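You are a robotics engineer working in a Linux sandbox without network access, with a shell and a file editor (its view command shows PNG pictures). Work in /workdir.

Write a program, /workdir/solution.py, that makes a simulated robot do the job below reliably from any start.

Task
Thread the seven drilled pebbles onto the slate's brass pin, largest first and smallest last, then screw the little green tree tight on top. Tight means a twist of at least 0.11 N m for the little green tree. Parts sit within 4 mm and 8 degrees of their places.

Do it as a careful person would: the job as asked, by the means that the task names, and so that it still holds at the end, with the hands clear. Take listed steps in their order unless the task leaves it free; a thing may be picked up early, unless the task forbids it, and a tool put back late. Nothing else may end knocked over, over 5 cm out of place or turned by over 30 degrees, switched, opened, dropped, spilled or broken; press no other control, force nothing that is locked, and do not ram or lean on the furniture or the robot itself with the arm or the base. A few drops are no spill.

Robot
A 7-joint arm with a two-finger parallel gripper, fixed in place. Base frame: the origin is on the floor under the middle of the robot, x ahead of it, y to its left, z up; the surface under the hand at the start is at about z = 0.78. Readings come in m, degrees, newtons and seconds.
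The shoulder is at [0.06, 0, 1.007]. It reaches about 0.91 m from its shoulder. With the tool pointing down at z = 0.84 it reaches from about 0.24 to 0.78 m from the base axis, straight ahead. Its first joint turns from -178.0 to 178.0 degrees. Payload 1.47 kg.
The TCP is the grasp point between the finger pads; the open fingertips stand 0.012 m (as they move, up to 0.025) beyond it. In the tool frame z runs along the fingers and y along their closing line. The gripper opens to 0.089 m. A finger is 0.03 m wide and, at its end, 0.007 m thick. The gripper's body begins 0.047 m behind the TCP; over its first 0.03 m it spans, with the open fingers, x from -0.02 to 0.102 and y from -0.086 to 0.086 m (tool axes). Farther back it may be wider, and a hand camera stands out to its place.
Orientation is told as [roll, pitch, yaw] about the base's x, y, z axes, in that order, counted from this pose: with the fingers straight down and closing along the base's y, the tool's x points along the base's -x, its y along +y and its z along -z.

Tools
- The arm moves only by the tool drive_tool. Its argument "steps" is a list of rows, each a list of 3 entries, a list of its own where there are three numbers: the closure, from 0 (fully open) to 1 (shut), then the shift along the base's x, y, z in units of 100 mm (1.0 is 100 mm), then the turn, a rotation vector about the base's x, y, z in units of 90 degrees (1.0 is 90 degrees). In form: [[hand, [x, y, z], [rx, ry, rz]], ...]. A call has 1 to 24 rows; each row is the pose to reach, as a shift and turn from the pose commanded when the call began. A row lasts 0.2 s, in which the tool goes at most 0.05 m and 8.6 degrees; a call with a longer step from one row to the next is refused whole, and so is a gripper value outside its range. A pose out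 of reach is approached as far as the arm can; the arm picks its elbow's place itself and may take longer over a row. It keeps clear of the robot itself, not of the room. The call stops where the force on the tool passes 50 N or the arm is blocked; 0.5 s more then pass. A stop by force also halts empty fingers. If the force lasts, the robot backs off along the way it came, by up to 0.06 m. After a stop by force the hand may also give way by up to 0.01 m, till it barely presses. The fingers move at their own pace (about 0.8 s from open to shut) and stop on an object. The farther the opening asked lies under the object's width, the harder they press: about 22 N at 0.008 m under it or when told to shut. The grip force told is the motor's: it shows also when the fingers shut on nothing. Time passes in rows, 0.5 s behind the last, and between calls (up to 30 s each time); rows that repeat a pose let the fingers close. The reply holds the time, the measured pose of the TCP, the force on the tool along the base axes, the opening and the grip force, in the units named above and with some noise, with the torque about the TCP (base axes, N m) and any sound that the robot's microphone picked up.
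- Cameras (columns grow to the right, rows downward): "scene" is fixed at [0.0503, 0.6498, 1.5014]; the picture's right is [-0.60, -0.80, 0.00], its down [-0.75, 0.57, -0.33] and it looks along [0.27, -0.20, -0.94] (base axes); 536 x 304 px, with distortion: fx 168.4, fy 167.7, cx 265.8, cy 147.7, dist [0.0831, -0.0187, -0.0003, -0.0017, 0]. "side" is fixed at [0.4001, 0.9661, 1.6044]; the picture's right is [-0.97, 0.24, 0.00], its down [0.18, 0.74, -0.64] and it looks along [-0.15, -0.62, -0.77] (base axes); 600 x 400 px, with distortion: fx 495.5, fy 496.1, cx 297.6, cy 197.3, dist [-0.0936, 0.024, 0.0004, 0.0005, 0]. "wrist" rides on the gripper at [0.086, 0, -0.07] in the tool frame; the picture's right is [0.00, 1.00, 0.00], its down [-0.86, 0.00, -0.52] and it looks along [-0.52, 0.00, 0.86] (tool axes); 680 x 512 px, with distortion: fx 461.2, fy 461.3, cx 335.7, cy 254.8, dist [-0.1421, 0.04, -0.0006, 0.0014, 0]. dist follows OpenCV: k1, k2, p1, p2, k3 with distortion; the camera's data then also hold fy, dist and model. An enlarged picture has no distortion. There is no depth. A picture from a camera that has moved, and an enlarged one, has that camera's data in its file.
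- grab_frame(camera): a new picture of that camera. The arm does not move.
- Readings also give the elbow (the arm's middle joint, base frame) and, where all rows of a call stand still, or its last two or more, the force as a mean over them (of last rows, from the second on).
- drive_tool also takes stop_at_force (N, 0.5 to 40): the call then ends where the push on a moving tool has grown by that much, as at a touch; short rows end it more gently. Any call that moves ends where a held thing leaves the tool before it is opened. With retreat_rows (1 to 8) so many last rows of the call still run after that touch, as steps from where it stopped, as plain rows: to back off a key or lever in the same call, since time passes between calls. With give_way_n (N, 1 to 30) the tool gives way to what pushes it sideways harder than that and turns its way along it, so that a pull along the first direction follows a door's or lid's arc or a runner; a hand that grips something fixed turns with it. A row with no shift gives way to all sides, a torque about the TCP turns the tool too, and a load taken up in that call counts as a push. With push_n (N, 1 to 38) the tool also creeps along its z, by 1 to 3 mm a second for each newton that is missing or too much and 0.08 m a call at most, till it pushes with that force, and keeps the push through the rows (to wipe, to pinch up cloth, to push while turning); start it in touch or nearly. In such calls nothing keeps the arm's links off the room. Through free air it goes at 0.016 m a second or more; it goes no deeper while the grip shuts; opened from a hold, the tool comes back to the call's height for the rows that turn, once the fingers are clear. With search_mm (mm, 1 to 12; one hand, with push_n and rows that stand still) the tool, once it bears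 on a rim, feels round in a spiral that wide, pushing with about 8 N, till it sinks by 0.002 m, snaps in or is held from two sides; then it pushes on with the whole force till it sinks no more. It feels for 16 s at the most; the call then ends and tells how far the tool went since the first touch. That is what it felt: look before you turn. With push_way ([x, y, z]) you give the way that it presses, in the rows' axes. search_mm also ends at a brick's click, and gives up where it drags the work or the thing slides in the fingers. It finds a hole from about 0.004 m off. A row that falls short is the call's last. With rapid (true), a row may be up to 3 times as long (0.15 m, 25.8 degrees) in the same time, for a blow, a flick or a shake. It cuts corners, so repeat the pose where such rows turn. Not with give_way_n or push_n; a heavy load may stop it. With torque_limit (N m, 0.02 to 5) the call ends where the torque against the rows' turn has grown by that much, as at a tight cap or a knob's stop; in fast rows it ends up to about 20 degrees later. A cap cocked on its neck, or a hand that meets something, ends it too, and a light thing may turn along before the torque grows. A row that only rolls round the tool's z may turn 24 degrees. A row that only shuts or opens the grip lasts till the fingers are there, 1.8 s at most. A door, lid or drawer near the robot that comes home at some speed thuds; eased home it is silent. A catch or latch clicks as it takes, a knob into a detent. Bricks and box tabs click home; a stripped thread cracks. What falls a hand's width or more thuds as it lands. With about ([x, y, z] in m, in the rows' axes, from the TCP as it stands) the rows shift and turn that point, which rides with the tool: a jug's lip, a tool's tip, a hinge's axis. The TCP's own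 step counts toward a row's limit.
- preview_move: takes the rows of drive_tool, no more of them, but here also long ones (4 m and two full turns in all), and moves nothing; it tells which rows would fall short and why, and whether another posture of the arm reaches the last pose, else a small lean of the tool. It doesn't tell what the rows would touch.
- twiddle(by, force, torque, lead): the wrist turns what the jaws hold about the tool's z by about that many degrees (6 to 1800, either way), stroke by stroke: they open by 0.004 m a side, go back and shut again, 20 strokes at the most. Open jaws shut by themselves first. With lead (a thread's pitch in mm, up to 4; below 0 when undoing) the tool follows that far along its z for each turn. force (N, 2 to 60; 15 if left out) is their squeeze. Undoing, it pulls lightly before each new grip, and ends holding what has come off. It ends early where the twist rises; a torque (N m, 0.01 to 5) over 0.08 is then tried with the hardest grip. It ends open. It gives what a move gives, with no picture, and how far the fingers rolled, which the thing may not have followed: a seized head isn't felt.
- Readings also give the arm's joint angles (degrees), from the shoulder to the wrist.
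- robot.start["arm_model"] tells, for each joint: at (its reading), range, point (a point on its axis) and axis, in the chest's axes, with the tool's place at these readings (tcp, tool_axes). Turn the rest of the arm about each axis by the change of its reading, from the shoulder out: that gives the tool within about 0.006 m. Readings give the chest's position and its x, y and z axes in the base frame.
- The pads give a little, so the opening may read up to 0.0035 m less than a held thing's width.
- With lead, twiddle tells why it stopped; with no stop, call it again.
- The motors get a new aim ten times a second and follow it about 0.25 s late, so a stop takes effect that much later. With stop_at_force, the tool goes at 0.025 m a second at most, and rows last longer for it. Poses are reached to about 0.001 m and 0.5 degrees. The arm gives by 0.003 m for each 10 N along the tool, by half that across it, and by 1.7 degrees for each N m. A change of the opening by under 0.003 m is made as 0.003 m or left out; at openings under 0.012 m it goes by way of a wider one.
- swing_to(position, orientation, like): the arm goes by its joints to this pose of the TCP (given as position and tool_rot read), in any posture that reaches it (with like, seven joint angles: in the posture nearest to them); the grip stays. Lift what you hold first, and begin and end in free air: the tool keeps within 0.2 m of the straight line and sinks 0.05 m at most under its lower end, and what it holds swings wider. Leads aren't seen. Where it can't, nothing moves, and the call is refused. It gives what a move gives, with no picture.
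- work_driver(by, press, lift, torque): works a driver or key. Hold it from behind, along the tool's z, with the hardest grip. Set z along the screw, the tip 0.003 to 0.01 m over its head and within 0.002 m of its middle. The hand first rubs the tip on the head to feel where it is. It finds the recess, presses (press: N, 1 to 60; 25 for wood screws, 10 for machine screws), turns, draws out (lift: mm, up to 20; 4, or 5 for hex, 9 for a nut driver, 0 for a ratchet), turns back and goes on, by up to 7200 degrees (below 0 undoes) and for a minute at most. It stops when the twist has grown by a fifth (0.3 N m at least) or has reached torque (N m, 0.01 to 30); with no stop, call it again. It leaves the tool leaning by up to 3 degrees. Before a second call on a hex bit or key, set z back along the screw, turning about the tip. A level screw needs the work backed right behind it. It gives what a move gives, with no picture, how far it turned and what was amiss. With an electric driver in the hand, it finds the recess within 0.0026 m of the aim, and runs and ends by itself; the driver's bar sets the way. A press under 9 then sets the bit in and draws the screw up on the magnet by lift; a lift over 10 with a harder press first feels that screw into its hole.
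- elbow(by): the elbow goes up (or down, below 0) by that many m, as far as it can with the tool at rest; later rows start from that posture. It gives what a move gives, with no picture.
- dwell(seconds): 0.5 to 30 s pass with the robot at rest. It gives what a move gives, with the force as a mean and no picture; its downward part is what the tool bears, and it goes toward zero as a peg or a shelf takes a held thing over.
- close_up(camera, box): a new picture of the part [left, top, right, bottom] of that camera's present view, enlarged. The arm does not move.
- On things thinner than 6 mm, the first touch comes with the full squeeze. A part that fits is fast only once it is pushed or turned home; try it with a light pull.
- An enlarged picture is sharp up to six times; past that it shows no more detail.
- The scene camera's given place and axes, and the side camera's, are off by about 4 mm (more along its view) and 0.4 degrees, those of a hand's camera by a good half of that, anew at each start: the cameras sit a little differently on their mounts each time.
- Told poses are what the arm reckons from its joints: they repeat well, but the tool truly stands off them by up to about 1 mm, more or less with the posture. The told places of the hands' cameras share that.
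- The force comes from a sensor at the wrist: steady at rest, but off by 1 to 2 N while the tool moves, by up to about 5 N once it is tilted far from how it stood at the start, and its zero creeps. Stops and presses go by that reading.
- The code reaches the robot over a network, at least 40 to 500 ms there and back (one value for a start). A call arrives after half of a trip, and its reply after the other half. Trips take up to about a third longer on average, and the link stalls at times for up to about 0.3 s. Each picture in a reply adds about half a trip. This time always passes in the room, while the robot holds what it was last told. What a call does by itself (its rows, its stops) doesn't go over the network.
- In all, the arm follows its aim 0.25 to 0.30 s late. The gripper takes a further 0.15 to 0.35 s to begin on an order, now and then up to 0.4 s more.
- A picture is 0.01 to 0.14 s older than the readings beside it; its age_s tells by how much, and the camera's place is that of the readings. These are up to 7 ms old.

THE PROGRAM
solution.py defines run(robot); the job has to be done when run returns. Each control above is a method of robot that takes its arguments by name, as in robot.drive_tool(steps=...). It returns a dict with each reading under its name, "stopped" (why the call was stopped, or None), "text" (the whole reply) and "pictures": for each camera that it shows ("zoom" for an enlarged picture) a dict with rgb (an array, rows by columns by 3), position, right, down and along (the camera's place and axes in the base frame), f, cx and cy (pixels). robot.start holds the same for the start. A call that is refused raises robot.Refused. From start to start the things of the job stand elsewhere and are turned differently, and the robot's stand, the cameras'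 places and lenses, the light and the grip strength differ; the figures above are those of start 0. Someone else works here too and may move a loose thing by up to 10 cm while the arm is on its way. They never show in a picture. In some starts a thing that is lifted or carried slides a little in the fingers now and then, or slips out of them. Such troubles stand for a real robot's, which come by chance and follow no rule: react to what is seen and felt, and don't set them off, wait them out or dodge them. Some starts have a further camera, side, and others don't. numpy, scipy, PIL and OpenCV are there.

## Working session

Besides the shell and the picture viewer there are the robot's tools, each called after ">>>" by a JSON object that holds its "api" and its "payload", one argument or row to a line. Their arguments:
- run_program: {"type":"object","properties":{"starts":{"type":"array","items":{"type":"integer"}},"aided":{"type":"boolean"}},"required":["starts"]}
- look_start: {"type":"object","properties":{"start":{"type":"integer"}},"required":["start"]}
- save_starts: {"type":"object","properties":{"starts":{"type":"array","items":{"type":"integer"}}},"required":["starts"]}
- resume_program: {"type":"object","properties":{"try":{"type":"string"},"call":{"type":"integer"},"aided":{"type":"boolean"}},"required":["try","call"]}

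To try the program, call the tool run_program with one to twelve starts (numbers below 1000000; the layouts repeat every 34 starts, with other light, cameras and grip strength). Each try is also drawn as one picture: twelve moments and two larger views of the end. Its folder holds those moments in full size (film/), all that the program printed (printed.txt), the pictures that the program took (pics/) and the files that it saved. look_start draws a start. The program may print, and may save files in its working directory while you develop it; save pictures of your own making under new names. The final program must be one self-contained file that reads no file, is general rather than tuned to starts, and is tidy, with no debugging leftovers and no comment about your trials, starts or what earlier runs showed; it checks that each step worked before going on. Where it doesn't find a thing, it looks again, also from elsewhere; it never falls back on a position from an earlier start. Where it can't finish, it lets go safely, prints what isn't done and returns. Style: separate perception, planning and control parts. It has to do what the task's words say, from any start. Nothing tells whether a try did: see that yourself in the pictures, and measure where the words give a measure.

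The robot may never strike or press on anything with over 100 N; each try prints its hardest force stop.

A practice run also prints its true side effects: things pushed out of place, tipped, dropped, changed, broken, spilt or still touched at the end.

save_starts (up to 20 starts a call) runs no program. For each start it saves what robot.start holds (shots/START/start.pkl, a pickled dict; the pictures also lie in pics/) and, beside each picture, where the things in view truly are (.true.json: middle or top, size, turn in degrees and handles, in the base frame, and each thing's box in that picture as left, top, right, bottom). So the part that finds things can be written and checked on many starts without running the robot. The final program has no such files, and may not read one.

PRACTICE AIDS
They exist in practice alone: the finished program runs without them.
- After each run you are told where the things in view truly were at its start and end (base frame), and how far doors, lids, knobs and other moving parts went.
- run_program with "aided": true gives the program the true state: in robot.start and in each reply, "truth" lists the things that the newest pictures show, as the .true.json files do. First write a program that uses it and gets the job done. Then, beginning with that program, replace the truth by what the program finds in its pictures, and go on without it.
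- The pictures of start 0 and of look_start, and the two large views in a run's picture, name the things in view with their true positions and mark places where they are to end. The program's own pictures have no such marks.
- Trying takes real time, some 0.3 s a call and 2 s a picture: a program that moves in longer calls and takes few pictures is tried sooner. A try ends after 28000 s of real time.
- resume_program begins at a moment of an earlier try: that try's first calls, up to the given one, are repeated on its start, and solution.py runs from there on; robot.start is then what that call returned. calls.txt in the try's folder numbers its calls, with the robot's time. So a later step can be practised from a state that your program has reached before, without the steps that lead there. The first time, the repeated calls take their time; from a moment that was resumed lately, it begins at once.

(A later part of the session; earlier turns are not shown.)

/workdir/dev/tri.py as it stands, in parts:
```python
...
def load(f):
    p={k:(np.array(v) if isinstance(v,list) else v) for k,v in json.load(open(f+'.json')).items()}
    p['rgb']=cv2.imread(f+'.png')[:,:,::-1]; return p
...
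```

>>> {"api": "run_program", "payload": {
  "starts": [2040,2042,2043,2045,2046,2048,2049,2051,2052,2053,2062,2065]
}}

```text
start 2040: the program ran to its end; ended at 665 s after 384 calls; force stops 0; side effects: none; picture: runs/036_start2040/film.png
truly, at the start (base frame, m): slate cairn base middle [0.343, 0.536, 0.857], turned -32.0 degrees; grey drilled pebble middle [0.439, 0.32, 0.789], turned 143.0 degrees; red drilled pebble middle [0.204, 0.445, 0.789], turned -32.0 degrees; white drilled pebble middle [0.05, 0.635, 0.789], turned 159.0 degrees; green drilled pebble middle [0.482, 0.444, 0.788], turned -79.0 degrees; black drilled pebble middle [0.562, 0.309, 0.788], turned 27.0 degrees; yellow drilled pebble middle [0.176, 0.53, 0.788], turned 52.0 degrees; blue drilled pebble middle [0.176, 0.623, 0.788], turned -94.0 degrees; little green tree middle [0.335, 0.29, 0.799], turned 116.0 degrees; coiler crank middle [0.419, 0.649, 0.899], turned to 0.0 degrees (shut 0.0, open 360.0); tree pendant in its resin mould middle [0.672, 0.396, 0.786], turned -45.0 degrees
truly, at the end (base frame, m): slate cairn base middle [0.343, 0.536, 0.857], turned -32.0 degrees; grey drilled pebble middle [0.341, 0.536, 0.813], turned 126.0 degrees; red drilled pebble middle [0.342, 0.537, 0.831], turned -52.0 degrees; white drilled pebble middle [0.342, 0.536, 0.849], turned 128.0 degrees; green drilled pebble middle [0.342, 0.536, 0.867], turned -50.0 degrees; black drilled pebble middle [0.342, 0.536, 0.884], turned 127.0 degrees; yellow drilled pebble middle [0.342, 0.535, 0.9], turned -6.0 degrees; blue drilled pebble middle [0.342, 0.535, 0.916], turned -176.0 degrees; little green tree middle [0.342, 0.536, 0.959], turned 89.0 degrees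; coiler crank middle [0.419, 0.649, 0.899], turned to 0.0 degrees (shut 0.0, open 360.0); coiler reel middle [0.408, 0.762, 0.82], turned to 0.0 degrees (shut 0.0, open 360.0); bead dish middle [0.565, 0.637, 0.806], turned -45.0 degrees
truly, parts that move: coiler crank turns from 0 (shut) to 360 (open) degrees: 0 at the start, 0 to 0 on the way, 0 at the end; bead scale tare button slides from 0 (shut) to 2 (open) mm: -0 at the start, -0 to -0 on the way, -0 at the end; coiler reel turns from 0 (shut) to 360 (open) degrees: 0 at the start, 0 to 0 on the way, 0 at the end; start key of the curing cabinet slides from 0 (shut) to 2 (open) mm: -0 at the start, -0 to -0 on the way, -0 at the end; turntable switch slides from 0 (shut) to 16 (open) mm: 0 at the start, 0 to 0 on the way, 0 at the end
Done: the pebbles are on the pin and the tree is tight.

start 2042: the program ran to its end; ended at 707 s after 401 calls; force stops 0; side effects: none; picture: runs/036_start2042/film.png
truly, at the start (base frame, m): slate cairn base middle [0.284, 0.457, 0.857], turned -163.0 degrees; grey drilled pebble middle [0.342, 0.24, 0.789], turned 52.0 degrees; red drilled pebble middle [0.209, 0.619, 0.789], turned 94.0 degrees; white drilled pebble middle [0.124, 0.53, 0.789], turned 51.0 degrees; green drilled pebble middle [0.529, 0.309, 0.788], turned 169.0 degrees; black drilled pebble middle [0.475, 0.43, 0.788], turned -7.0 degrees; yellow drilled pebble middle [0.437, 0.364, 0.788], turned 29.0 degrees; blue drilled pebble middle [0.154, 0.395, 0.788], turned -30.0 degrees; little green tree middle [0.25, 0.285, 0.799], turned 178.0 degrees
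truly, at the end (base frame, m): slate cairn base middle [0.284, 0.457, 0.857], turned -163.0 degrees; grey drilled pebble middle [0.284, 0.459, 0.813], turned 125.0 degrees; red drilled pebble middle [0.284, 0.459, 0.831], turned 136.0 degrees; white drilled pebble middle [0.284, 0.459, 0.849], turned 43.0 degrees; green drilled pebble middle [0.284, 0.458, 0.867], turned -179.0 degrees; black drilled pebble middle [0.283, 0.459, 0.884], turned 28.0 degrees; yellow drilled pebble middle [0.283, 0.459, 0.9], turned 125.0 degrees; blue drilled pebble middle [0.283, 0.459, 0.916], turned -51.0 degrees; little green tree middle [0.284, 0.459, 0.959], turned 84.0 degrees; coiler crank middle [0.384, 0.613, 0.899], turned to 0.0 degrees (shut 0.0, open 360.0); coiler reel middle [0.373, 0.727, 0.82], turned to 0.0 degrees (shut 0.0, open 360.0); bead dish middle [0.53, 0.601, 0.806], turned -45.0 degrees
truly, parts that move: coiler crank turns from 0 (shut) to 360 (open) degrees: 0 at the start, 0 to 0 on the way, 0 at the end; coiler reel turns from 0 (shut) to 360 (open) degrees: 0 at the start, 0 to 0 on the way, 0 at the end; curing cabinet door turns from 0 (shut) to 100 (open) degrees: 0 at the start, 0 to 0 on the way, 0 at the end; turntable switch slides from 0 (shut) to 16 (open) mm: 0 at the start, 0 to 0 on the way, 0 at the end; bead scale tare button slides from 0 (shut) to 2 (open) mm: -0 at the start, -0 to -0 on the way, -0 at the end
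Done: the pebbles are on the pin and the tree is tight.

start 2043: the program ran to its end; ended at 648 s after 368 calls; force stops 0; side effects: none; picture: runs/036_start2043/film.png
truly, at the start (base frame, m): slate cairn base middle [0.492, 0.556, 0.857], turned -69.0 degrees; grey drilled pebble middle [0.443, 0.374, 0.789], turned -101.0 degrees; red drilled pebble middle [0.359, 0.442, 0.789], turned -126.0 degrees; white drilled pebble middle [0.145, 0.745, 0.789], turned 98.0 degrees; green drilled pebble middle [0.607, 0.469, 0.788], turned -157.0 degrees; black drilled pebble middle [0.292, 0.483, 0.788], turned 28.0 degrees; yellow drilled pebble middle [0.305, 0.618, 0.788], turned -34.0 degrees; blue drilled pebble middle [0.235, 0.565, 0.788], turned 72.0 degrees; little green tree middle [0.584, 0.286, 0.799], turned 40.0 degrees
truly, at the end (base frame, m): slate cairn base middle [0.492, 0.557, 0.857], turned -69.0 degrees; grey drilled pebble middle [0.491, 0.556, 0.813], turned -81.0 degrees; red drilled pebble middle [0.491, 0.558, 0.831], turned -76.0 degrees; white drilled pebble middle [0.491, 0.557, 0.849], turned 101.0 degrees; green drilled pebble middle [0.491, 0.557, 0.867], turned -179.0 degrees; black drilled pebble middle [0.491, 0.557, 0.884], turned 6.0 degrees; yellow drilled pebble middle [0.49, 0.556, 0.9], turned -54.0 degrees; blue drilled pebble middle [0.49, 0.556, 0.916], turned -5.0 degrees; little green tree middle [0.49, 0.557, 0.959], turned 75.0 degrees; coiler crank middle [0.49, 0.719, 0.899], turned to 0.0 degrees (shut 0.0, open 360.0)
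truly, parts that move: coiler crank turns from 0 (shut) to 360 (open) degrees: 0 at the start, 0 to 0 on the way, 0 at the end; coiler reel turns from 0 (shut) to 360 (open) degrees: 0 at the start, 0 to 0 on the way, 0 at the end; turntable switch slides from 0 (shut) to 16 (open) mm: 0 at the start, 0 to 0 on the way, 0 at the end; curing cabinet door turns from 0 (shut) to 100 (open) degrees: 0 at the start, 0 to 0 on the way, 0 at the end
Done: the pebbles are on the pin and the tree is tight.

start 2045: the program ran to its end; ended at 702 s after 396 calls; force stops 0; side effects: none; picture: runs/036_start2045/film.png
truly, at the start (base frame, m): slate cairn base middle [0.528, 0.413, 0.857], turned -44.0 degrees; grey drilled pebble middle [0.569, 0.216, 0.789], turned 162.0 degrees; red drilled pebble middle [0.395, 0.617, 0.789], turned -39.0 degrees; white drilled pebble middle [0.237, 0.526, 0.789], turned -27.0 degrees; green drilled pebble middle [0.702, 0.349, 0.788], turned 146.0 degrees; black drilled pebble middle [0.768, 0.222, 0.788], turned -68.0 degrees; yellow drilled pebble middle [0.345, 0.454, 0.788], turned -32.0 degrees; blue drilled pebble middle [0.332, 0.586, 0.788], turned 144.0 degrees; little green tree middle [0.489, 0.298, 0.799], turned -66.0 degrees
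truly, at the end (base frame, m): slate cairn base middle [0.528, 0.413, 0.857], turned -44.0 degrees; grey drilled pebble middle [0.526, 0.412, 0.813], turned 156.0 degrees; red drilled pebble middle [0.527, 0.413, 0.831], turned -71.0 degrees; white drilled pebble middle [0.526, 0.411, 0.849], turned -76.0 degrees; green drilled pebble middle [0.528, 0.412, 0.867], turned -161.0 degrees; black drilled pebble middle [0.527, 0.412, 0.884], turned 20.0 degrees; yellow drilled pebble middle [0.527, 0.411, 0.9], turned -26.0 degrees; blue drilled pebble middle [0.526, 0.412, 0.916], turned 66.0 degrees; little green tree middle [0.527, 0.412, 0.959], turned 158.0 degrees; coiler crank middle [0.596, 0.613, 0.899], turned to 0.0 degrees (shut 0.0, open 360.0)
truly, parts that move: coiler crank turns from 0 (shut) to 360 (open) degrees: 0 at the start, 0 to 0 on the way, 0 at the end; start key of the curing cabinet slides from 0 (shut) to 2 (open) mm: -0 at the start, -0 to -0 on the way, -0 at the end; coiler reel turns from 0 (shut) to 360 (open) degrees: 0 at the start, 0 to 0 on the way, 0 at the end; curing cabinet door turns from 0 (shut) to 100 (open) degrees: 0 at the start, 0 to 0 on the way, 0 at the end; turntable plate turns from 0 (shut) to 360 (open) degrees: 0 at the start, 0 to 0 on the way, 0 at the end
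Done: the pebbles are on the pin and the tree is tight.

start 2046: the program ran to its end; ended at 664 s after 374 calls; force stops 0; side effects: none; picture: runs/036_start2046/film.png
truly, at the start (base frame, m): slate cairn base middle [0.467, 0.531, 0.857], turned -63.0 degrees; grey drilled pebble middle [0.51, 0.288, 0.789], turned 133.0 degrees; red drilled pebble middle [0.353, 0.621, 0.789], turned -57.0 degrees; white drilled pebble middle [0.328, 0.784, 0.789], turned -150.0 degrees; green drilled pebble middle [0.56, 0.393, 0.788], turned -158.0 degrees; black drilled pebble middle [0.669, 0.431, 0.788], turned -55.0 degrees; yellow drilled pebble middle [0.264, 0.498, 0.788], turned -72.0 degrees; blue drilled pebble middle [0.23, 0.591, 0.788], turned 171.0 degrees; little green tree middle [0.4, 0.414, 0.799], turned 118.0 degrees
truly, at the end (base frame, m): slate cairn base middle [0.467, 0.531, 0.857], turned -64.0 degrees; grey drilled pebble middle [0.465, 0.532, 0.813], turned 116.0 degrees; red drilled pebble middle [0.466, 0.532, 0.831], turned -104.0 degrees; white drilled pebble middle [0.465, 0.532, 0.849], turned 167.0 degrees; green drilled pebble middle [0.465, 0.531, 0.867], turned -177.0 degrees; black drilled pebble middle [0.465, 0.531, 0.884], turned -104.0 degrees; yellow drilled pebble middle [0.465, 0.53, 0.9], turned -66.0 degrees; blue drilled pebble middle [0.465, 0.531, 0.916], turned 172.0 degrees; little green tree middle [0.465, 0.531, 0.959], turned 89.0 degrees; coiler crank middle [0.525, 0.684, 0.899], turned to 0.0 degrees (shut 0.0, open 360.0)
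truly, parts that move: coiler crank turns from 0 (shut) to 360 (open) degrees: 0 at the start, 0 to 0 on the way, 0 at the end; bead scale tare button slides from 0 (shut) to 2 (open) mm: -0 at the start, -0 to -0 on the way, -0 at the end; coiler reel turns from 0 (shut) to 360 (open) degrees: 0 at the start, 0 to 0 on the way, 0 at the end; turntable switch slides from 0 (shut) to 16 (open) mm: 0 at the start, 0 to 0 on the way, 0 at the end; start key of the curing cabinet slides from 0 (shut) to 2 (open) mm: -0 at the start, -0 to -0 on the way, -0 at the end; curing cabinet door turns from 0 (shut) to 100 (open) degrees: 0 at the start, 0 to 0 on the way, 0 at the end
Done: the pebbles are on the pin and the tree is tight.

start 2048: the program ran to its end; ended at 725 s after 381 calls; force stops 0; side effects: none; picture: runs/036_start2048/film.png
truly, at the start (base frame, m): slate cairn base middle [0.436, 0.574, 0.857], turned -59.0 degrees; grey drilled pebble middle [0.324, 0.452, 0.789], turned 21.0 degrees; red drilled pebble middle [0.164, 0.695, 0.789], turned -146.0 degrees; white drilled pebble middle [0.313, 0.735, 0.789], turned 176.0 degrees; green drilled pebble middle [0.57, 0.479, 0.788], turned -149.0 degrees; black drilled pebble middle [0.421, 0.39, 0.788], turned 121.0 degrees; yellow drilled pebble middle [0.247, 0.551, 0.788], turned 96.0 degrees; blue drilled pebble middle [0.229, 0.624, 0.788], turned -36.0 degrees; little green tree middle [0.495, 0.276, 0.799], turned -82.0 degrees; coiler crank middle [0.49, 0.719, 0.899], turned to 0.0 degrees (shut 0.0, open 360.0)
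truly, at the end (base frame, m): slate cairn base middle [0.436, 0.574, 0.857], turned -60.0 degrees; grey drilled pebble middle [0.435, 0.575, 0.813], turned -8.0 degrees; red drilled pebble middle [0.434, 0.574, 0.831], turned 173.0 degrees; white drilled pebble middle [0.434, 0.575, 0.849], turned -141.0 degrees; green drilled pebble middle [0.435, 0.574, 0.867], turned -139.0 degrees; black drilled pebble middle [0.434, 0.574, 0.884], turned 176.0 degrees; yellow drilled pebble middle [0.434, 0.573, 0.9], turned 103.0 degrees; blue drilled pebble middle [0.434, 0.574, 0.916], turned -59.0 degrees; little green tree middle [0.434, 0.574, 0.959], turned -121.0 degrees; coiler crank middle [0.49, 0.719, 0.899], turned to 0.0 degrees (shut 0.0, open 360.0)
truly, parts that move: coiler crank turns from 0 (shut) to 360 (open) degrees: 0 at the start, 0 to 0 on the way, 0 at the end; coiler reel turns from 0 (shut) to 360 (open) degrees: 0 at the start, 0 to 0 on the way, 0 at the end; curing cabinet door turns from 0 (shut) to 100 (open) degrees: 0 at the start, 0 to 0 on the way, 0 at the end; turntable plate turns from 0 (shut) to 360 (open) degrees: 0 at the start, 0 to 0 on the way, 0 at the end; turntable switch slides from 0 (shut) to 16 (open) mm: 0 at the start, 0 to 0 on the way, 0 at the end
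Done: the pebbles are on the pin and the tree is tight.

start 2049: the program ran to its end; ended at 827 s after 375 calls; force stops 0; side effects: none; picture: runs/036_start2049/film.png
truly, at the start (base frame, m): slate cairn base middle [0.45, 0.572, 0.857], turned -145.0 degrees; grey drilled pebble middle [0.376, 0.309, 0.789], turned -89.0 degrees; red drilled pebble middle [0.269, 0.588, 0.789], turned -87.0 degrees; white drilled pebble middle [0.187, 0.664, 0.789], turned -5.0 degrees; green drilled pebble middle [0.52, 0.388, 0.788], turned -41.0 degrees; black drilled pebble middle [0.651, 0.381, 0.788], turned -63.0 degrees; yellow drilled pebble middle [0.23, 0.446, 0.788], turned -152.0 degrees; blue drilled pebble middle [0.192, 0.49, 0.788], turned 29.0 degrees; little green tree middle [0.307, 0.419, 0.799], turned 90.0 degrees; coiler crank middle [0.454, 0.684, 0.899], turned to 0.0 degrees (shut 0.0, open 360.0)
truly, at the end (base frame, m): slate cairn base middle [0.449, 0.572, 0.857], turned -146.0 degrees; grey drilled pebble middle [0.448, 0.573, 0.813], turned -159.0 degrees; red drilled pebble middle [0.45, 0.574, 0.831], turned -159.0 degrees; white drilled pebble middle [0.45, 0.573, 0.849], turned 21.0 degrees; green drilled pebble middle [0.449, 0.575, 0.867], turned 3.0 degrees; black drilled pebble middle [0.449, 0.574, 0.884], turned -82.0 degrees; yellow drilled pebble middle [0.449, 0.574, 0.9], turned -176.0 degrees; blue drilled pebble middle [0.448, 0.574, 0.916], turned 1.0 degrees; little green tree middle [0.449, 0.574, 0.959], turned 64.0 degrees; coiler crank middle [0.454, 0.684, 0.899], turned to 0.0 degrees (shut 0.0, open 360.0)
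truly, parts that move: coiler crank turns from 0 (shut) to 360 (open) degrees: 0 at the start, 0 to 0 on the way, 0 at the end; bead scale tare button slides from 0 (shut) to 2 (open) mm: -0 at the start, -0 to -0 on the way, -0 at the end; coiler reel turns from 0 (shut) to 360 (open) degrees: 0 at the start, 0 to 0 on the way, 0 at the end; turntable switch slides from 0 (shut) to 16 (open) mm: 0 at the start, 0 to 0 on the way, 0 at the end; curing cabinet door turns from 0 (shut) to 100 (open) degrees: 0 at the start, 0 to 0 on the way, 0 at the end
Done: the pebbles are on the pin and the tree is tight.

start 2051: the program ran to its end; ended at 696 s after 375 calls; force stops 0; side effects: none; picture: runs/036_start2051/film.png
truly, at the start (base frame, m): slate cairn base middle [0.381, 0.365, 0.857], turned 128.0 degrees; grey drilled pebble middle [0.476, 0.497, 0.789], turned -159.0 degrees; red drilled pebble middle [0.106, 0.61, 0.789], turned 77.0 degrees; white drilled pebble middle [0.197, 0.5, 0.789], turned -65.0 degrees; green drilled pebble middle [0.598, 0.151, 0.788], turned -67.0 degrees; black drilled pebble middle [0.596, 0.312, 0.788], turned 81.0 degrees; yellow drilled pebble middle [0.258, 0.566, 0.788], turned 150.0 degrees; blue drilled pebble middle [0.364, 0.506, 0.788], turned 75.0 degrees; little green tree middle [0.44, 0.181, 0.799], turned 156.0 degrees; coiler crank middle [0.49, 0.578, 0.899], turned to 0.0 degrees (shut 0.0, open 360.0); coiler reel middle [0.479, 0.691, 0.82], turned to 0.0 degrees (shut 0.0, open 360.0); bead dish middle [0.636, 0.566, 0.806], turned -45.0 degrees
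truly, at the end (base frame, m): slate cairn base middle [0.382, 0.365, 0.857], turned 128.0 degrees; grey drilled pebble middle [0.384, 0.365, 0.813], turned 163.0 degrees; red drilled pebble middle [0.384, 0.366, 0.831], turned -25.0 degrees; white drilled pebble middle [0.384, 0.365, 0.849], turned -69.0 degrees; green drilled pebble middle [0.384, 0.366, 0.867], turned -15.0 degrees; black drilled pebble middle [0.383, 0.366, 0.884], turned 112.0 degrees; yellow drilled pebble middle [0.384, 0.366, 0.9], turned 166.0 degrees; blue drilled pebble middle [0.384, 0.366, 0.916], turned 69.0 degrees; little green tree middle [0.384, 0.365, 0.959], turned 88.0 degrees; coiler crank middle [0.49, 0.578, 0.899], turned to 0.0 degrees (shut 0.0, open 360.0); bead dish middle [0.636, 0.566, 0.806], turned -45.0 degrees; coiler reel middle [0.479, 0.691, 0.82], turned to 0.0 degrees (shut 0.0, open 360.0)
truly, parts that move: coiler crank turns from 0 (shut) to 360 (open) degrees: 0 at the start, 0 to 0 on the way, 0 at the end; coiler reel turns from 0 (shut) to 360 (open) degrees: 0 at the start, 0 to 0 on the way, 0 at the end; turntable plate turns from 0 (shut) to 360 (open) degrees: 0 at the start, 0 to 0 on the way, 0 at the end; turntable switch slides from 0 (shut) to 16 (open) mm: 0 at the start, 0 to 0 on the way, 0 at the end; bead scale tare button slides from 0 (shut) to 2 (open) mm: -0 at the start, -0 to -0 on the way, -0 at the end; curing cabinet door turns from 0 (shut) to 100 (open) degrees: 0 at the start, 0 to 0 on the way, 0 at the end
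Done: the pebbles are on the pin and the tree is tight.

start 2052: the program ran to its end; ended at 974 s after 475 calls; force stops 0; side effects: none; picture: runs/036_start2052/film.png
truly, at the start (base frame, m): slate cairn base middle [0.455, 0.524, 0.857], turned -21.0 degrees; grey drilled pebble middle [0.423, 0.291, 0.789], turned -139.0 degrees; red drilled pebble middle [0.154, 0.714, 0.789], turned 7.0 degrees; white drilled pebble middle [0.162, 0.459, 0.789], turned -178.0 degrees; green drilled pebble middle [0.261, 0.413, 0.788], turned -72.0 degrees; black drilled pebble middle [0.487, 0.211, 0.788], turned 80.0 degrees; yellow drilled pebble middle [0.237, 0.548, 0.788], turned -103.0 degrees; blue drilled pebble middle [0.317, 0.471, 0.788], turned 60.0 degrees; little green tree middle [0.149, 0.576, 0.799], turned -112.0 degrees; coiler crank middle [0.454, 0.613, 0.899], turned to 0.0 degrees (shut 0.0, open 360.0); coiler reel middle [0.443, 0.727, 0.82], turned to 0.0 degrees (shut 0.0, open 360.0)
truly, at the end (base frame, m): slate cairn base middle [0.456, 0.524, 0.857], turned -22.0 degrees; grey drilled pebble middle [0.454, 0.522, 0.813], turned -165.0 degrees; red drilled pebble middle [0.454, 0.522, 0.831], turned 17.0 degrees; white drilled pebble middle [0.455, 0.522, 0.849], turned -96.0 degrees; green drilled pebble middle [0.455, 0.523, 0.867], turned -91.0 degrees; black drilled pebble middle [0.454, 0.523, 0.884], turned 88.0 degrees; yellow drilled pebble middle [0.455, 0.522, 0.9], turned -168.0 degrees; blue drilled pebble middle [0.455, 0.522, 0.916], turned 118.0 degrees; little green tree middle [0.454, 0.522, 0.959], turned 75.0 degrees; coiler crank middle [0.454, 0.613, 0.899], turned to 0.0 degrees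 (shut 0.0, open 360.0); bead dish middle [0.601, 0.601, 0.806], turned -45.0 degrees; coiler reel middle [0.443, 0.727, 0.82], turned to 0.0 degrees (shut 0.0, open 360.0)
truly, parts that move: coiler crank turns from 0 (shut) to 360 (open) degrees: 0 at the start, 0 to 0 on the way, 0 at the end; coiler reel turns from 0 (shut) to 360 (open) degrees: 0 at the start, 0 to 0 on the way, 0 at the end; start key of the curing cabinet slides from 0 (shut) to 2 (open) mm: -0 at the start, -0 to -0 on the way, -0 at the end; curing cabinet door turns from 0 (shut) to 100 (open) degrees: 0 at the start, 0 to 0 on the way, 0 at the end; curing time switch slides from 0 (shut) to 16 (open) mm: 0 at the start, 0 to 0 on the way, 0 at the end; bead scale tare button slides from 0 (shut) to 2 (open) mm: -0 at the start, -0 to -0 on the way, -0 at the end; turntable switch slides from 0 (shut) to 16 (open) mm: 0 at the start, 0 to 0 on the way, 0 at the end
Done: the pebbles are on the pin and the tree is tight.

start 2053: the program ran to its end; ended at 690 s after 373 calls; force stops 0; side effects: none; picture: runs/036_start2053/film.png
truly, at the start (base frame, m): slate cairn base middle [0.377, 0.348, 0.857], turned -46.0 degrees; grey drilled pebble middle [0.223, 0.344, 0.789], turned -35.0 degrees; red drilled pebble middle [0.228, 0.479, 0.789], turned -40.0 degrees; white drilled pebble middle [0.063, 0.54, 0.789], turned 44.0 degrees; green drilled pebble middle [0.49, 0.149, 0.788], turned 19.0 degrees; black drilled pebble middle [0.496, 0.425, 0.788], turned -28.0 degrees; yellow drilled pebble middle [0.165, 0.633, 0.788], turned -36.0 degrees; blue drilled pebble middle [0.321, 0.525, 0.788], turned -176.0 degrees; little green tree middle [0.127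, 0.443, 0.799], turned 16.0 degrees; coiler crank middle [0.454, 0.543, 0.899], turned to 0.0 degrees (shut 0.0, open 360.0)
truly, at the end (base frame, m): slate cairn base middle [0.377, 0.348, 0.857], turned -46.0 degrees; grey drilled pebble middle [0.376, 0.347, 0.813], turned -67.0 degrees; red drilled pebble middle [0.376, 0.347, 0.831], turned -18.0 degrees; white drilled pebble middle [0.376, 0.346, 0.849], turned -16.0 degrees; green drilled pebble middle [0.375, 0.346, 0.867], turned 116.0 degrees; black drilled pebble middle [0.375, 0.347, 0.884], turned 21.0 degrees; yellow drilled pebble middle [0.375, 0.346, 0.9], turned -63.0 degrees; blue drilled pebble middle [0.376, 0.347, 0.916], turned 154.0 degrees; little green tree middle [0.375, 0.347, 0.959], turned -170.0 degrees; coiler crank middle [0.454, 0.543, 0.899], turned to 0.0 degrees (shut 0.0, open 360.0); bead dish middle [0.601, 0.531, 0.806], turned -45.0 degrees; coiler reel middle [0.443, 0.656, 0.82], turned to 0.0 degrees (shut 0.0, open 360.0); pliers middle [0.699, 0.392, 0.788], turned 45.0 degrees; twisted copper offcut middle [0.553, 0.631, 0.781], turned -45.0 degrees; tree pendant in its resin mould middle [0.707, 0.29, 0.786], turned -45.0 degrees
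truly, parts that move: coiler crank turns from 0 (shut) to 360 (open) degrees: 0 at the start, 0 to 0 on the way, 0 at the end; coiler reel turns from 0 (shut) to 360 (open) degrees: 0 at the start, 0 to 0 on the way, 0 at the end; turntable switch slides from 0 (shut) to 16 (open) mm: 0 at the start, 0 to 0 on the way, 0 at the end; curing cabinet door turns from 0 (shut) to 100 (open) degrees: 0 at the start, 0 to 0 on the way, 0 at the end; bead scale tare button slides from 0 (shut) to 2 (open) mm: -0 at the start, -0 to -0 on the way, -0 at the end
Done: the pebbles are on the pin and the tree is tight.

start 2062: the program ran to its end; ended at 767 s after 379 calls; force stops 0; side effects: none; picture: runs/036_start2062/film.png
truly, at the start (base frame, m): slate cairn base middle [0.403, 0.401, 0.857], turned -139.0 degrees; grey drilled pebble middle [0.462, 0.139, 0.789], turned -128.0 degrees; red drilled pebble middle [0.088, 0.541, 0.789], turned 20.0 degrees; white drilled pebble middle [0.247, 0.485, 0.789], turned 101.0 degrees; green drilled pebble middle [0.406, 0.226, 0.788], turned 28.0 degrees; black drilled pebble middle [0.505, 0.324, 0.788], turned 154.0 degrees; yellow drilled pebble middle [0.341, 0.513, 0.788], turned -84.0 degrees; blue drilled pebble middle [0.16, 0.449, 0.788], turned -179.0 degrees; little green tree middle [0.236, 0.363, 0.799], turned 85.0 degrees
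truly, at the end (base frame, m): slate cairn base middle [0.403, 0.401, 0.857], turned -139.0 degrees; grey drilled pebble middle [0.402, 0.402, 0.813], turned 165.0 degrees; red drilled pebble middle [0.403, 0.402, 0.831], turned -21.0 degrees; white drilled pebble middle [0.403, 0.404, 0.849], turned 113.0 degrees; green drilled pebble middle [0.402, 0.403, 0.867], turned 115.0 degrees; black drilled pebble middle [0.402, 0.403, 0.884], turned 115.0 degrees; yellow drilled pebble middle [0.402, 0.402, 0.9], turned -106.0 degrees; blue drilled pebble middle [0.402, 0.403, 0.916], turned 160.0 degrees; little green tree middle [0.403, 0.403, 0.959], turned 42.0 degrees; coiler crank middle [0.454, 0.543, 0.899], turned to 0.0 degrees (shut 0.0, open 360.0); bead dish middle [0.601, 0.531, 0.806], turned -45.0 degrees; coiler reel middle [0.443, 0.656, 0.82], turned to 0.0 degrees (shut 0.0, open 360.0); pliers middle [0.699, 0.392, 0.788], turned 45.0 degrees; twisted copper offcut middle [0.553, 0.631, 0.781], turned -45.0 degrees
truly, parts that move: coiler crank turns from 0 (shut) to 360 (open) degrees: 0 at the start, 0 to 0 on the way, 0 at the end; start key of the curing cabinet slides from 0 (shut) to 2 (open) mm: -0 at the start, -0 to -0 on the way, -0 at the end; curing time switch slides from 0 (shut) to 16 (open) mm: 0 at the start, 0 to 0 on the way, 0 at the end; curing cabinet door turns from 0 (shut) to 100 (open) degrees: 0 at the start, 0 to 0 on the way, 0 at the end; coiler reel turns from 0 (shut) to 360 (open) degrees: 0 at the start, 0 to 0 on the way, 0 at the end; turntable switch slides from 0 (shut) to 16 (open) mm: 0 at the start, 0 to 0 on the way, 0 at the end; bead scale tare button slides from 0 (shut) to 2 (open) mm: -0 at the start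, -0 to -0 on the way, -0 at the end
Done: the pebbles are on the pin and the tree is tight.

start 2065: the program ran to its end; ended at 743 s after 394 calls; force stops 0; side effects: none; picture: runs/036_start2065/film.png
truly, at the start (base frame, m): slate cairn base middle [0.299, 0.447, 0.857], turned -128.0 degrees; grey drilled pebble middle [0.441, 0.355, 0.789], turned 113.0 degrees; red drilled pebble middle [0.377, 0.547, 0.789], turned -42.0 degrees; white drilled pebble middle [0.171, 0.595, 0.789], turned -5.0 degrees; green drilled pebble middle [0.597, 0.277, 0.788], turned -110.0 degrees; black drilled pebble middle [0.565, 0.401, 0.788], turned -4.0 degrees; yellow drilled pebble middle [0.512, 0.264, 0.788], turned 127.0 degrees; blue drilled pebble middle [0.134, 0.511, 0.788], turned 25.0 degrees; little green tree middle [0.511, 0.522, 0.799], turned 54.0 degrees; coiler crank middle [0.525, 0.613, 0.899], turned to 0.0 degrees (shut 0.0, open 360.0); bead dish middle [0.672, 0.601, 0.806], turned -45.0 degrees; tree pendant in its resin mould middle [0.778, 0.361, 0.786], turned -45.0 degrees; pliers middle [0.77, 0.462, 0.788], turned 45.0 degrees
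truly, at the end (base frame, m): slate cairn base middle [0.3, 0.446, 0.857], turned -129.0 degrees; grey drilled pebble middle [0.299, 0.448, 0.813], turned 175.0 degrees; red drilled pebble middle [0.299, 0.448, 0.831], turned -11.0 degrees; white drilled pebble middle [0.3, 0.447, 0.849], turned -5.0 degrees; green drilled pebble middle [0.298, 0.448, 0.867], turned -49.0 degrees; black drilled pebble middle [0.3, 0.447, 0.884], turned -5.0 degrees; yellow drilled pebble middle [0.299, 0.448, 0.9], turned 122.0 degrees; blue drilled pebble middle [0.298, 0.447, 0.916], turned -55.0 degrees; little green tree middle [0.299, 0.448, 0.959], turned 76.0 degrees; coiler crank middle [0.525, 0.613, 0.899], turned to 0.0 degrees (shut 0.0, open 360.0)
truly, parts that move: coiler crank turns from 0 (shut) to 360 (open) degrees: 0 at the start, 0 to 0 on the way, 0 at the end; coiler reel turns from 0 (shut) to 360 (open) degrees: 0 at the start, 0 to 0 on the way, 0 at the end; curing cabinet door turns from 0 (shut) to 100 (open) degrees: 0 at the start, 0 to 0 on the way, 0 at the end; turntable switch slides from 0 (shut) to 16 (open) mm: 0 at the start, 0 to 0 on the way, 0 at the end; bead scale tare button slides from 0 (shut) to 2 (open) mm: -0 at the start, -0 to -0 on the way, -0 at the end
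Done: the pebbles are on the pin and the tree is tight.
```

```bash
cd /workdir && md5sum solution.py && python3 - <<'EOF'
import json,glob,os
L={'swing_to':'S','drive_tool':'d','close_up':'Z','grab_frame':'G'}
for d in sorted(glob.glob('runs/036_start*')):
    calls=[l.split() for l in open(d+'/calls.txt')]
    shots=[i for i,c in enumerate(calls) if c[3] in('close_up','grab_frame')]
    fs=sorted(f for f in glob.glob(d+'/pics/*.json') if 'true' not in f and not os.path.basename(f).startswith('000'))
    looks=[]
    for i,f in zip(shots,fs):
        j=json.load(open(f)); p=j['position']
        if 'zoom' in f and abs(p[2]-1.1)<0.003 and j['along'][2]<-0.99: looks.append((i,os.path.basename(f)[:3],p))
    print(os.path.basename(d),'looks',len(looks))
    for (a,n,p),(b,m,q) in zip(looks,looks[1:]):
        s=''.join(L[c[3]] for c in calls[a:b+1])
        if s.count('Z')<6 or 'G' in s or '2052' in d: print('   ',n,m,'(%.2f,%.2f)->(%.2f,%.2f)'%(*p[:2],*q[:2]),s)
EOF
```

```text
e0c9727f938dcebf82a4b5c7f2c16c9f  solution.py
036_start2040 looks 8
036_start2042 looks 9
    123 152 (0.12,0.53)->(0.12,0.54) ZSddZddddSdZZSdddddSZZSGSZ
036_start2043 looks 8
036_start2045 looks 9
    257 279 (0.33,0.59)->(0.40,0.68) ZSSddZdddddddSSZZSGSZ
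036_start2046 looks 8
036_start2048 looks 9
    156 175 (0.57,0.48)->(0.57,0.48) ZSddZddddddSZZSGSZ
036_start2049 looks 8
036_start2051 looks 8
036_start2052 looks 12
    047 087 (0.42,0.29)->(0.15,0.71) ZSddZddddSSdZZddZddddddddddddZSZ
    087 110 (0.15,0.71)->(0.15,0.71) ZSSddZddddddSSZZSGSZ
    110 150 (0.15,0.71)->(0.16,0.46) ZSSddZddddSSdZZddZddddddddddddddZSZ
    150 184 (0.16,0.46)->(0.55,0.52) ZSSddZddddSSdZZddSZZSGSGSGSGSZ
    184 202 (0.55,0.52)->(0.55,0.48) ZSddddddddSZZSGSZ
    202 224 (0.55,0.48)->(0.40,0.34) ZSddddddSdddddSZZSGSZ
    224 257 (0.40,0.34)->(0.26,0.41) ZSSddZddddSdZZddZdddddddddddZSZ
    257 289 (0.26,0.41)->(0.49,0.21) ZSSddZddddSdZZddZdddddddddddZSZ
    289 320 (0.49,0.21)->(0.24,0.55) ZSSddZddddSdZZddZddddddddddZSZ
    320 352 (0.24,0.55)->(0.32,0.47) ZSddZddddSSdZZddZdddddddddddZSZ
    352 387 (0.32,0.47)->(0.15,0.57) ZSddZddddSSSSdZZddZddddddddddZSSZ
036_start2053 looks 8
036_start2062 looks 8
036_start2065 looks 9
    293 313 (0.51,0.52)->(0.46,0.35) ZSddddddSSdddddSGSZ
```

```bash
cd /workdir && ls runs/036_start2052/pics | grep png | awk -F_ '$1>=150 && $1<=225' | tr '\n' ' '; echo; ls runs/036_start2042/pics | grep png | awk -F_ '$1>=123 && $1<=153' | tr '\n' ' '; echo; python3 - <<'EOF'
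import glob,os,cv2,numpy as np
def pick(d,a,b,kind='zoom'):
    return [f for f in sorted(glob.glob(d+'/pics/*.png')) if a<=int(os.path.basename(f)[:3])<=b and kind in f]
fs=pick('runs/036_start2052',163,225); fs=[fs[i] for i in (0,1,2,4,5,-4,-1)][:8]
fs2=pick('runs/036_start2042',128,152)
tiles=[]
for f in fs+fs2[:5]:
    im=cv2.resize(cv2.imread(f),(320,240)); cv2.putText(im,f.split('start')[1][:4]+' '+os.path.basename(f)[:3],(4,18),0,0.6,(0,255,255),2); tiles.append(im)
while len(tiles)%4: tiles.append(np.zeros_like(tiles[0]))
cv2.imwrite('dev/last_check.jpg',np.vstack([np.hstack(tiles[i:i+4]) for i in range(0,len(tiles),4)]))
EOF
```

```text
150_zoom.png 157_zoom.png 166_zoom.png 167_zoom.png 171_zoom.png 172_zoom.png 174_wrist.png 177_wrist.png 179_wrist.png 182_wrist.png 184_zoom.png 196_zoom.png 198_zoom.png 200_wrist.png 202_zoom.png 219_zoom.png 220_zoom.png 222_wrist.png 224_zoom.png 
123_zoom.png 128_zoom.png 136_zoom.png 137_zoom.png 146_zoom.png 147_zoom.png 150_wrist.png 152_zoom.png 
```

View /workdir/dev/last_check.jpg

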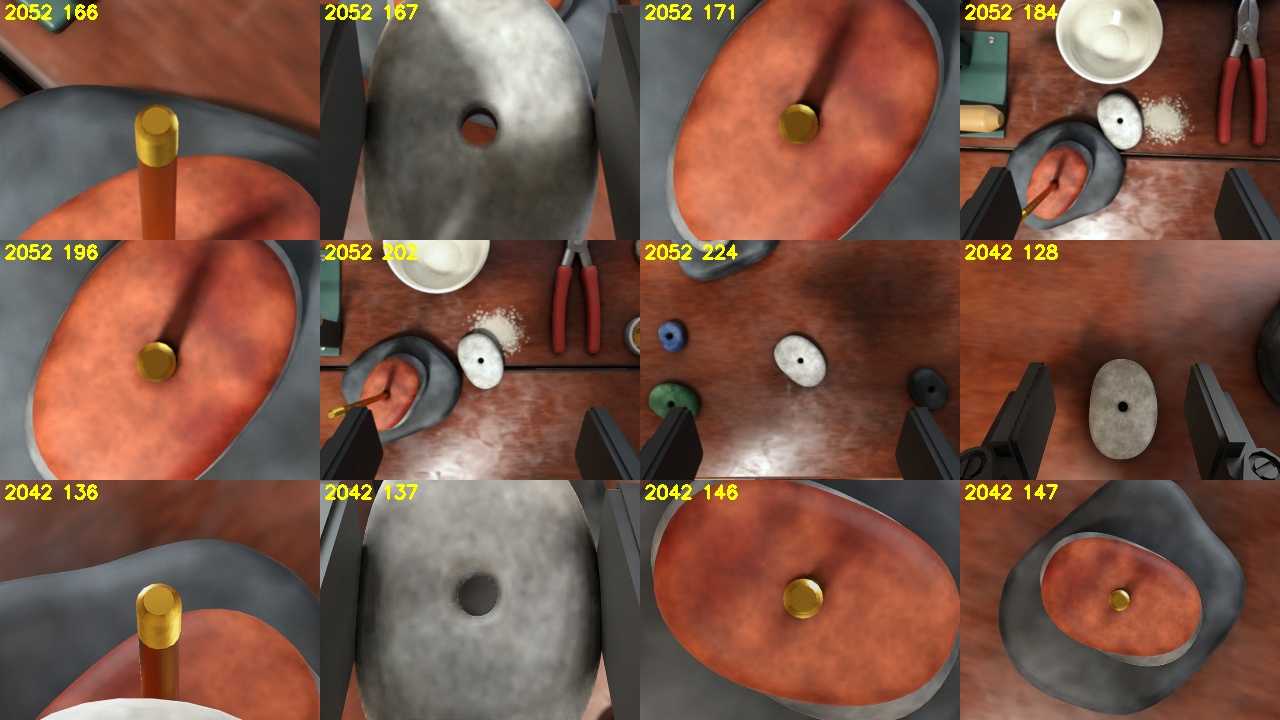

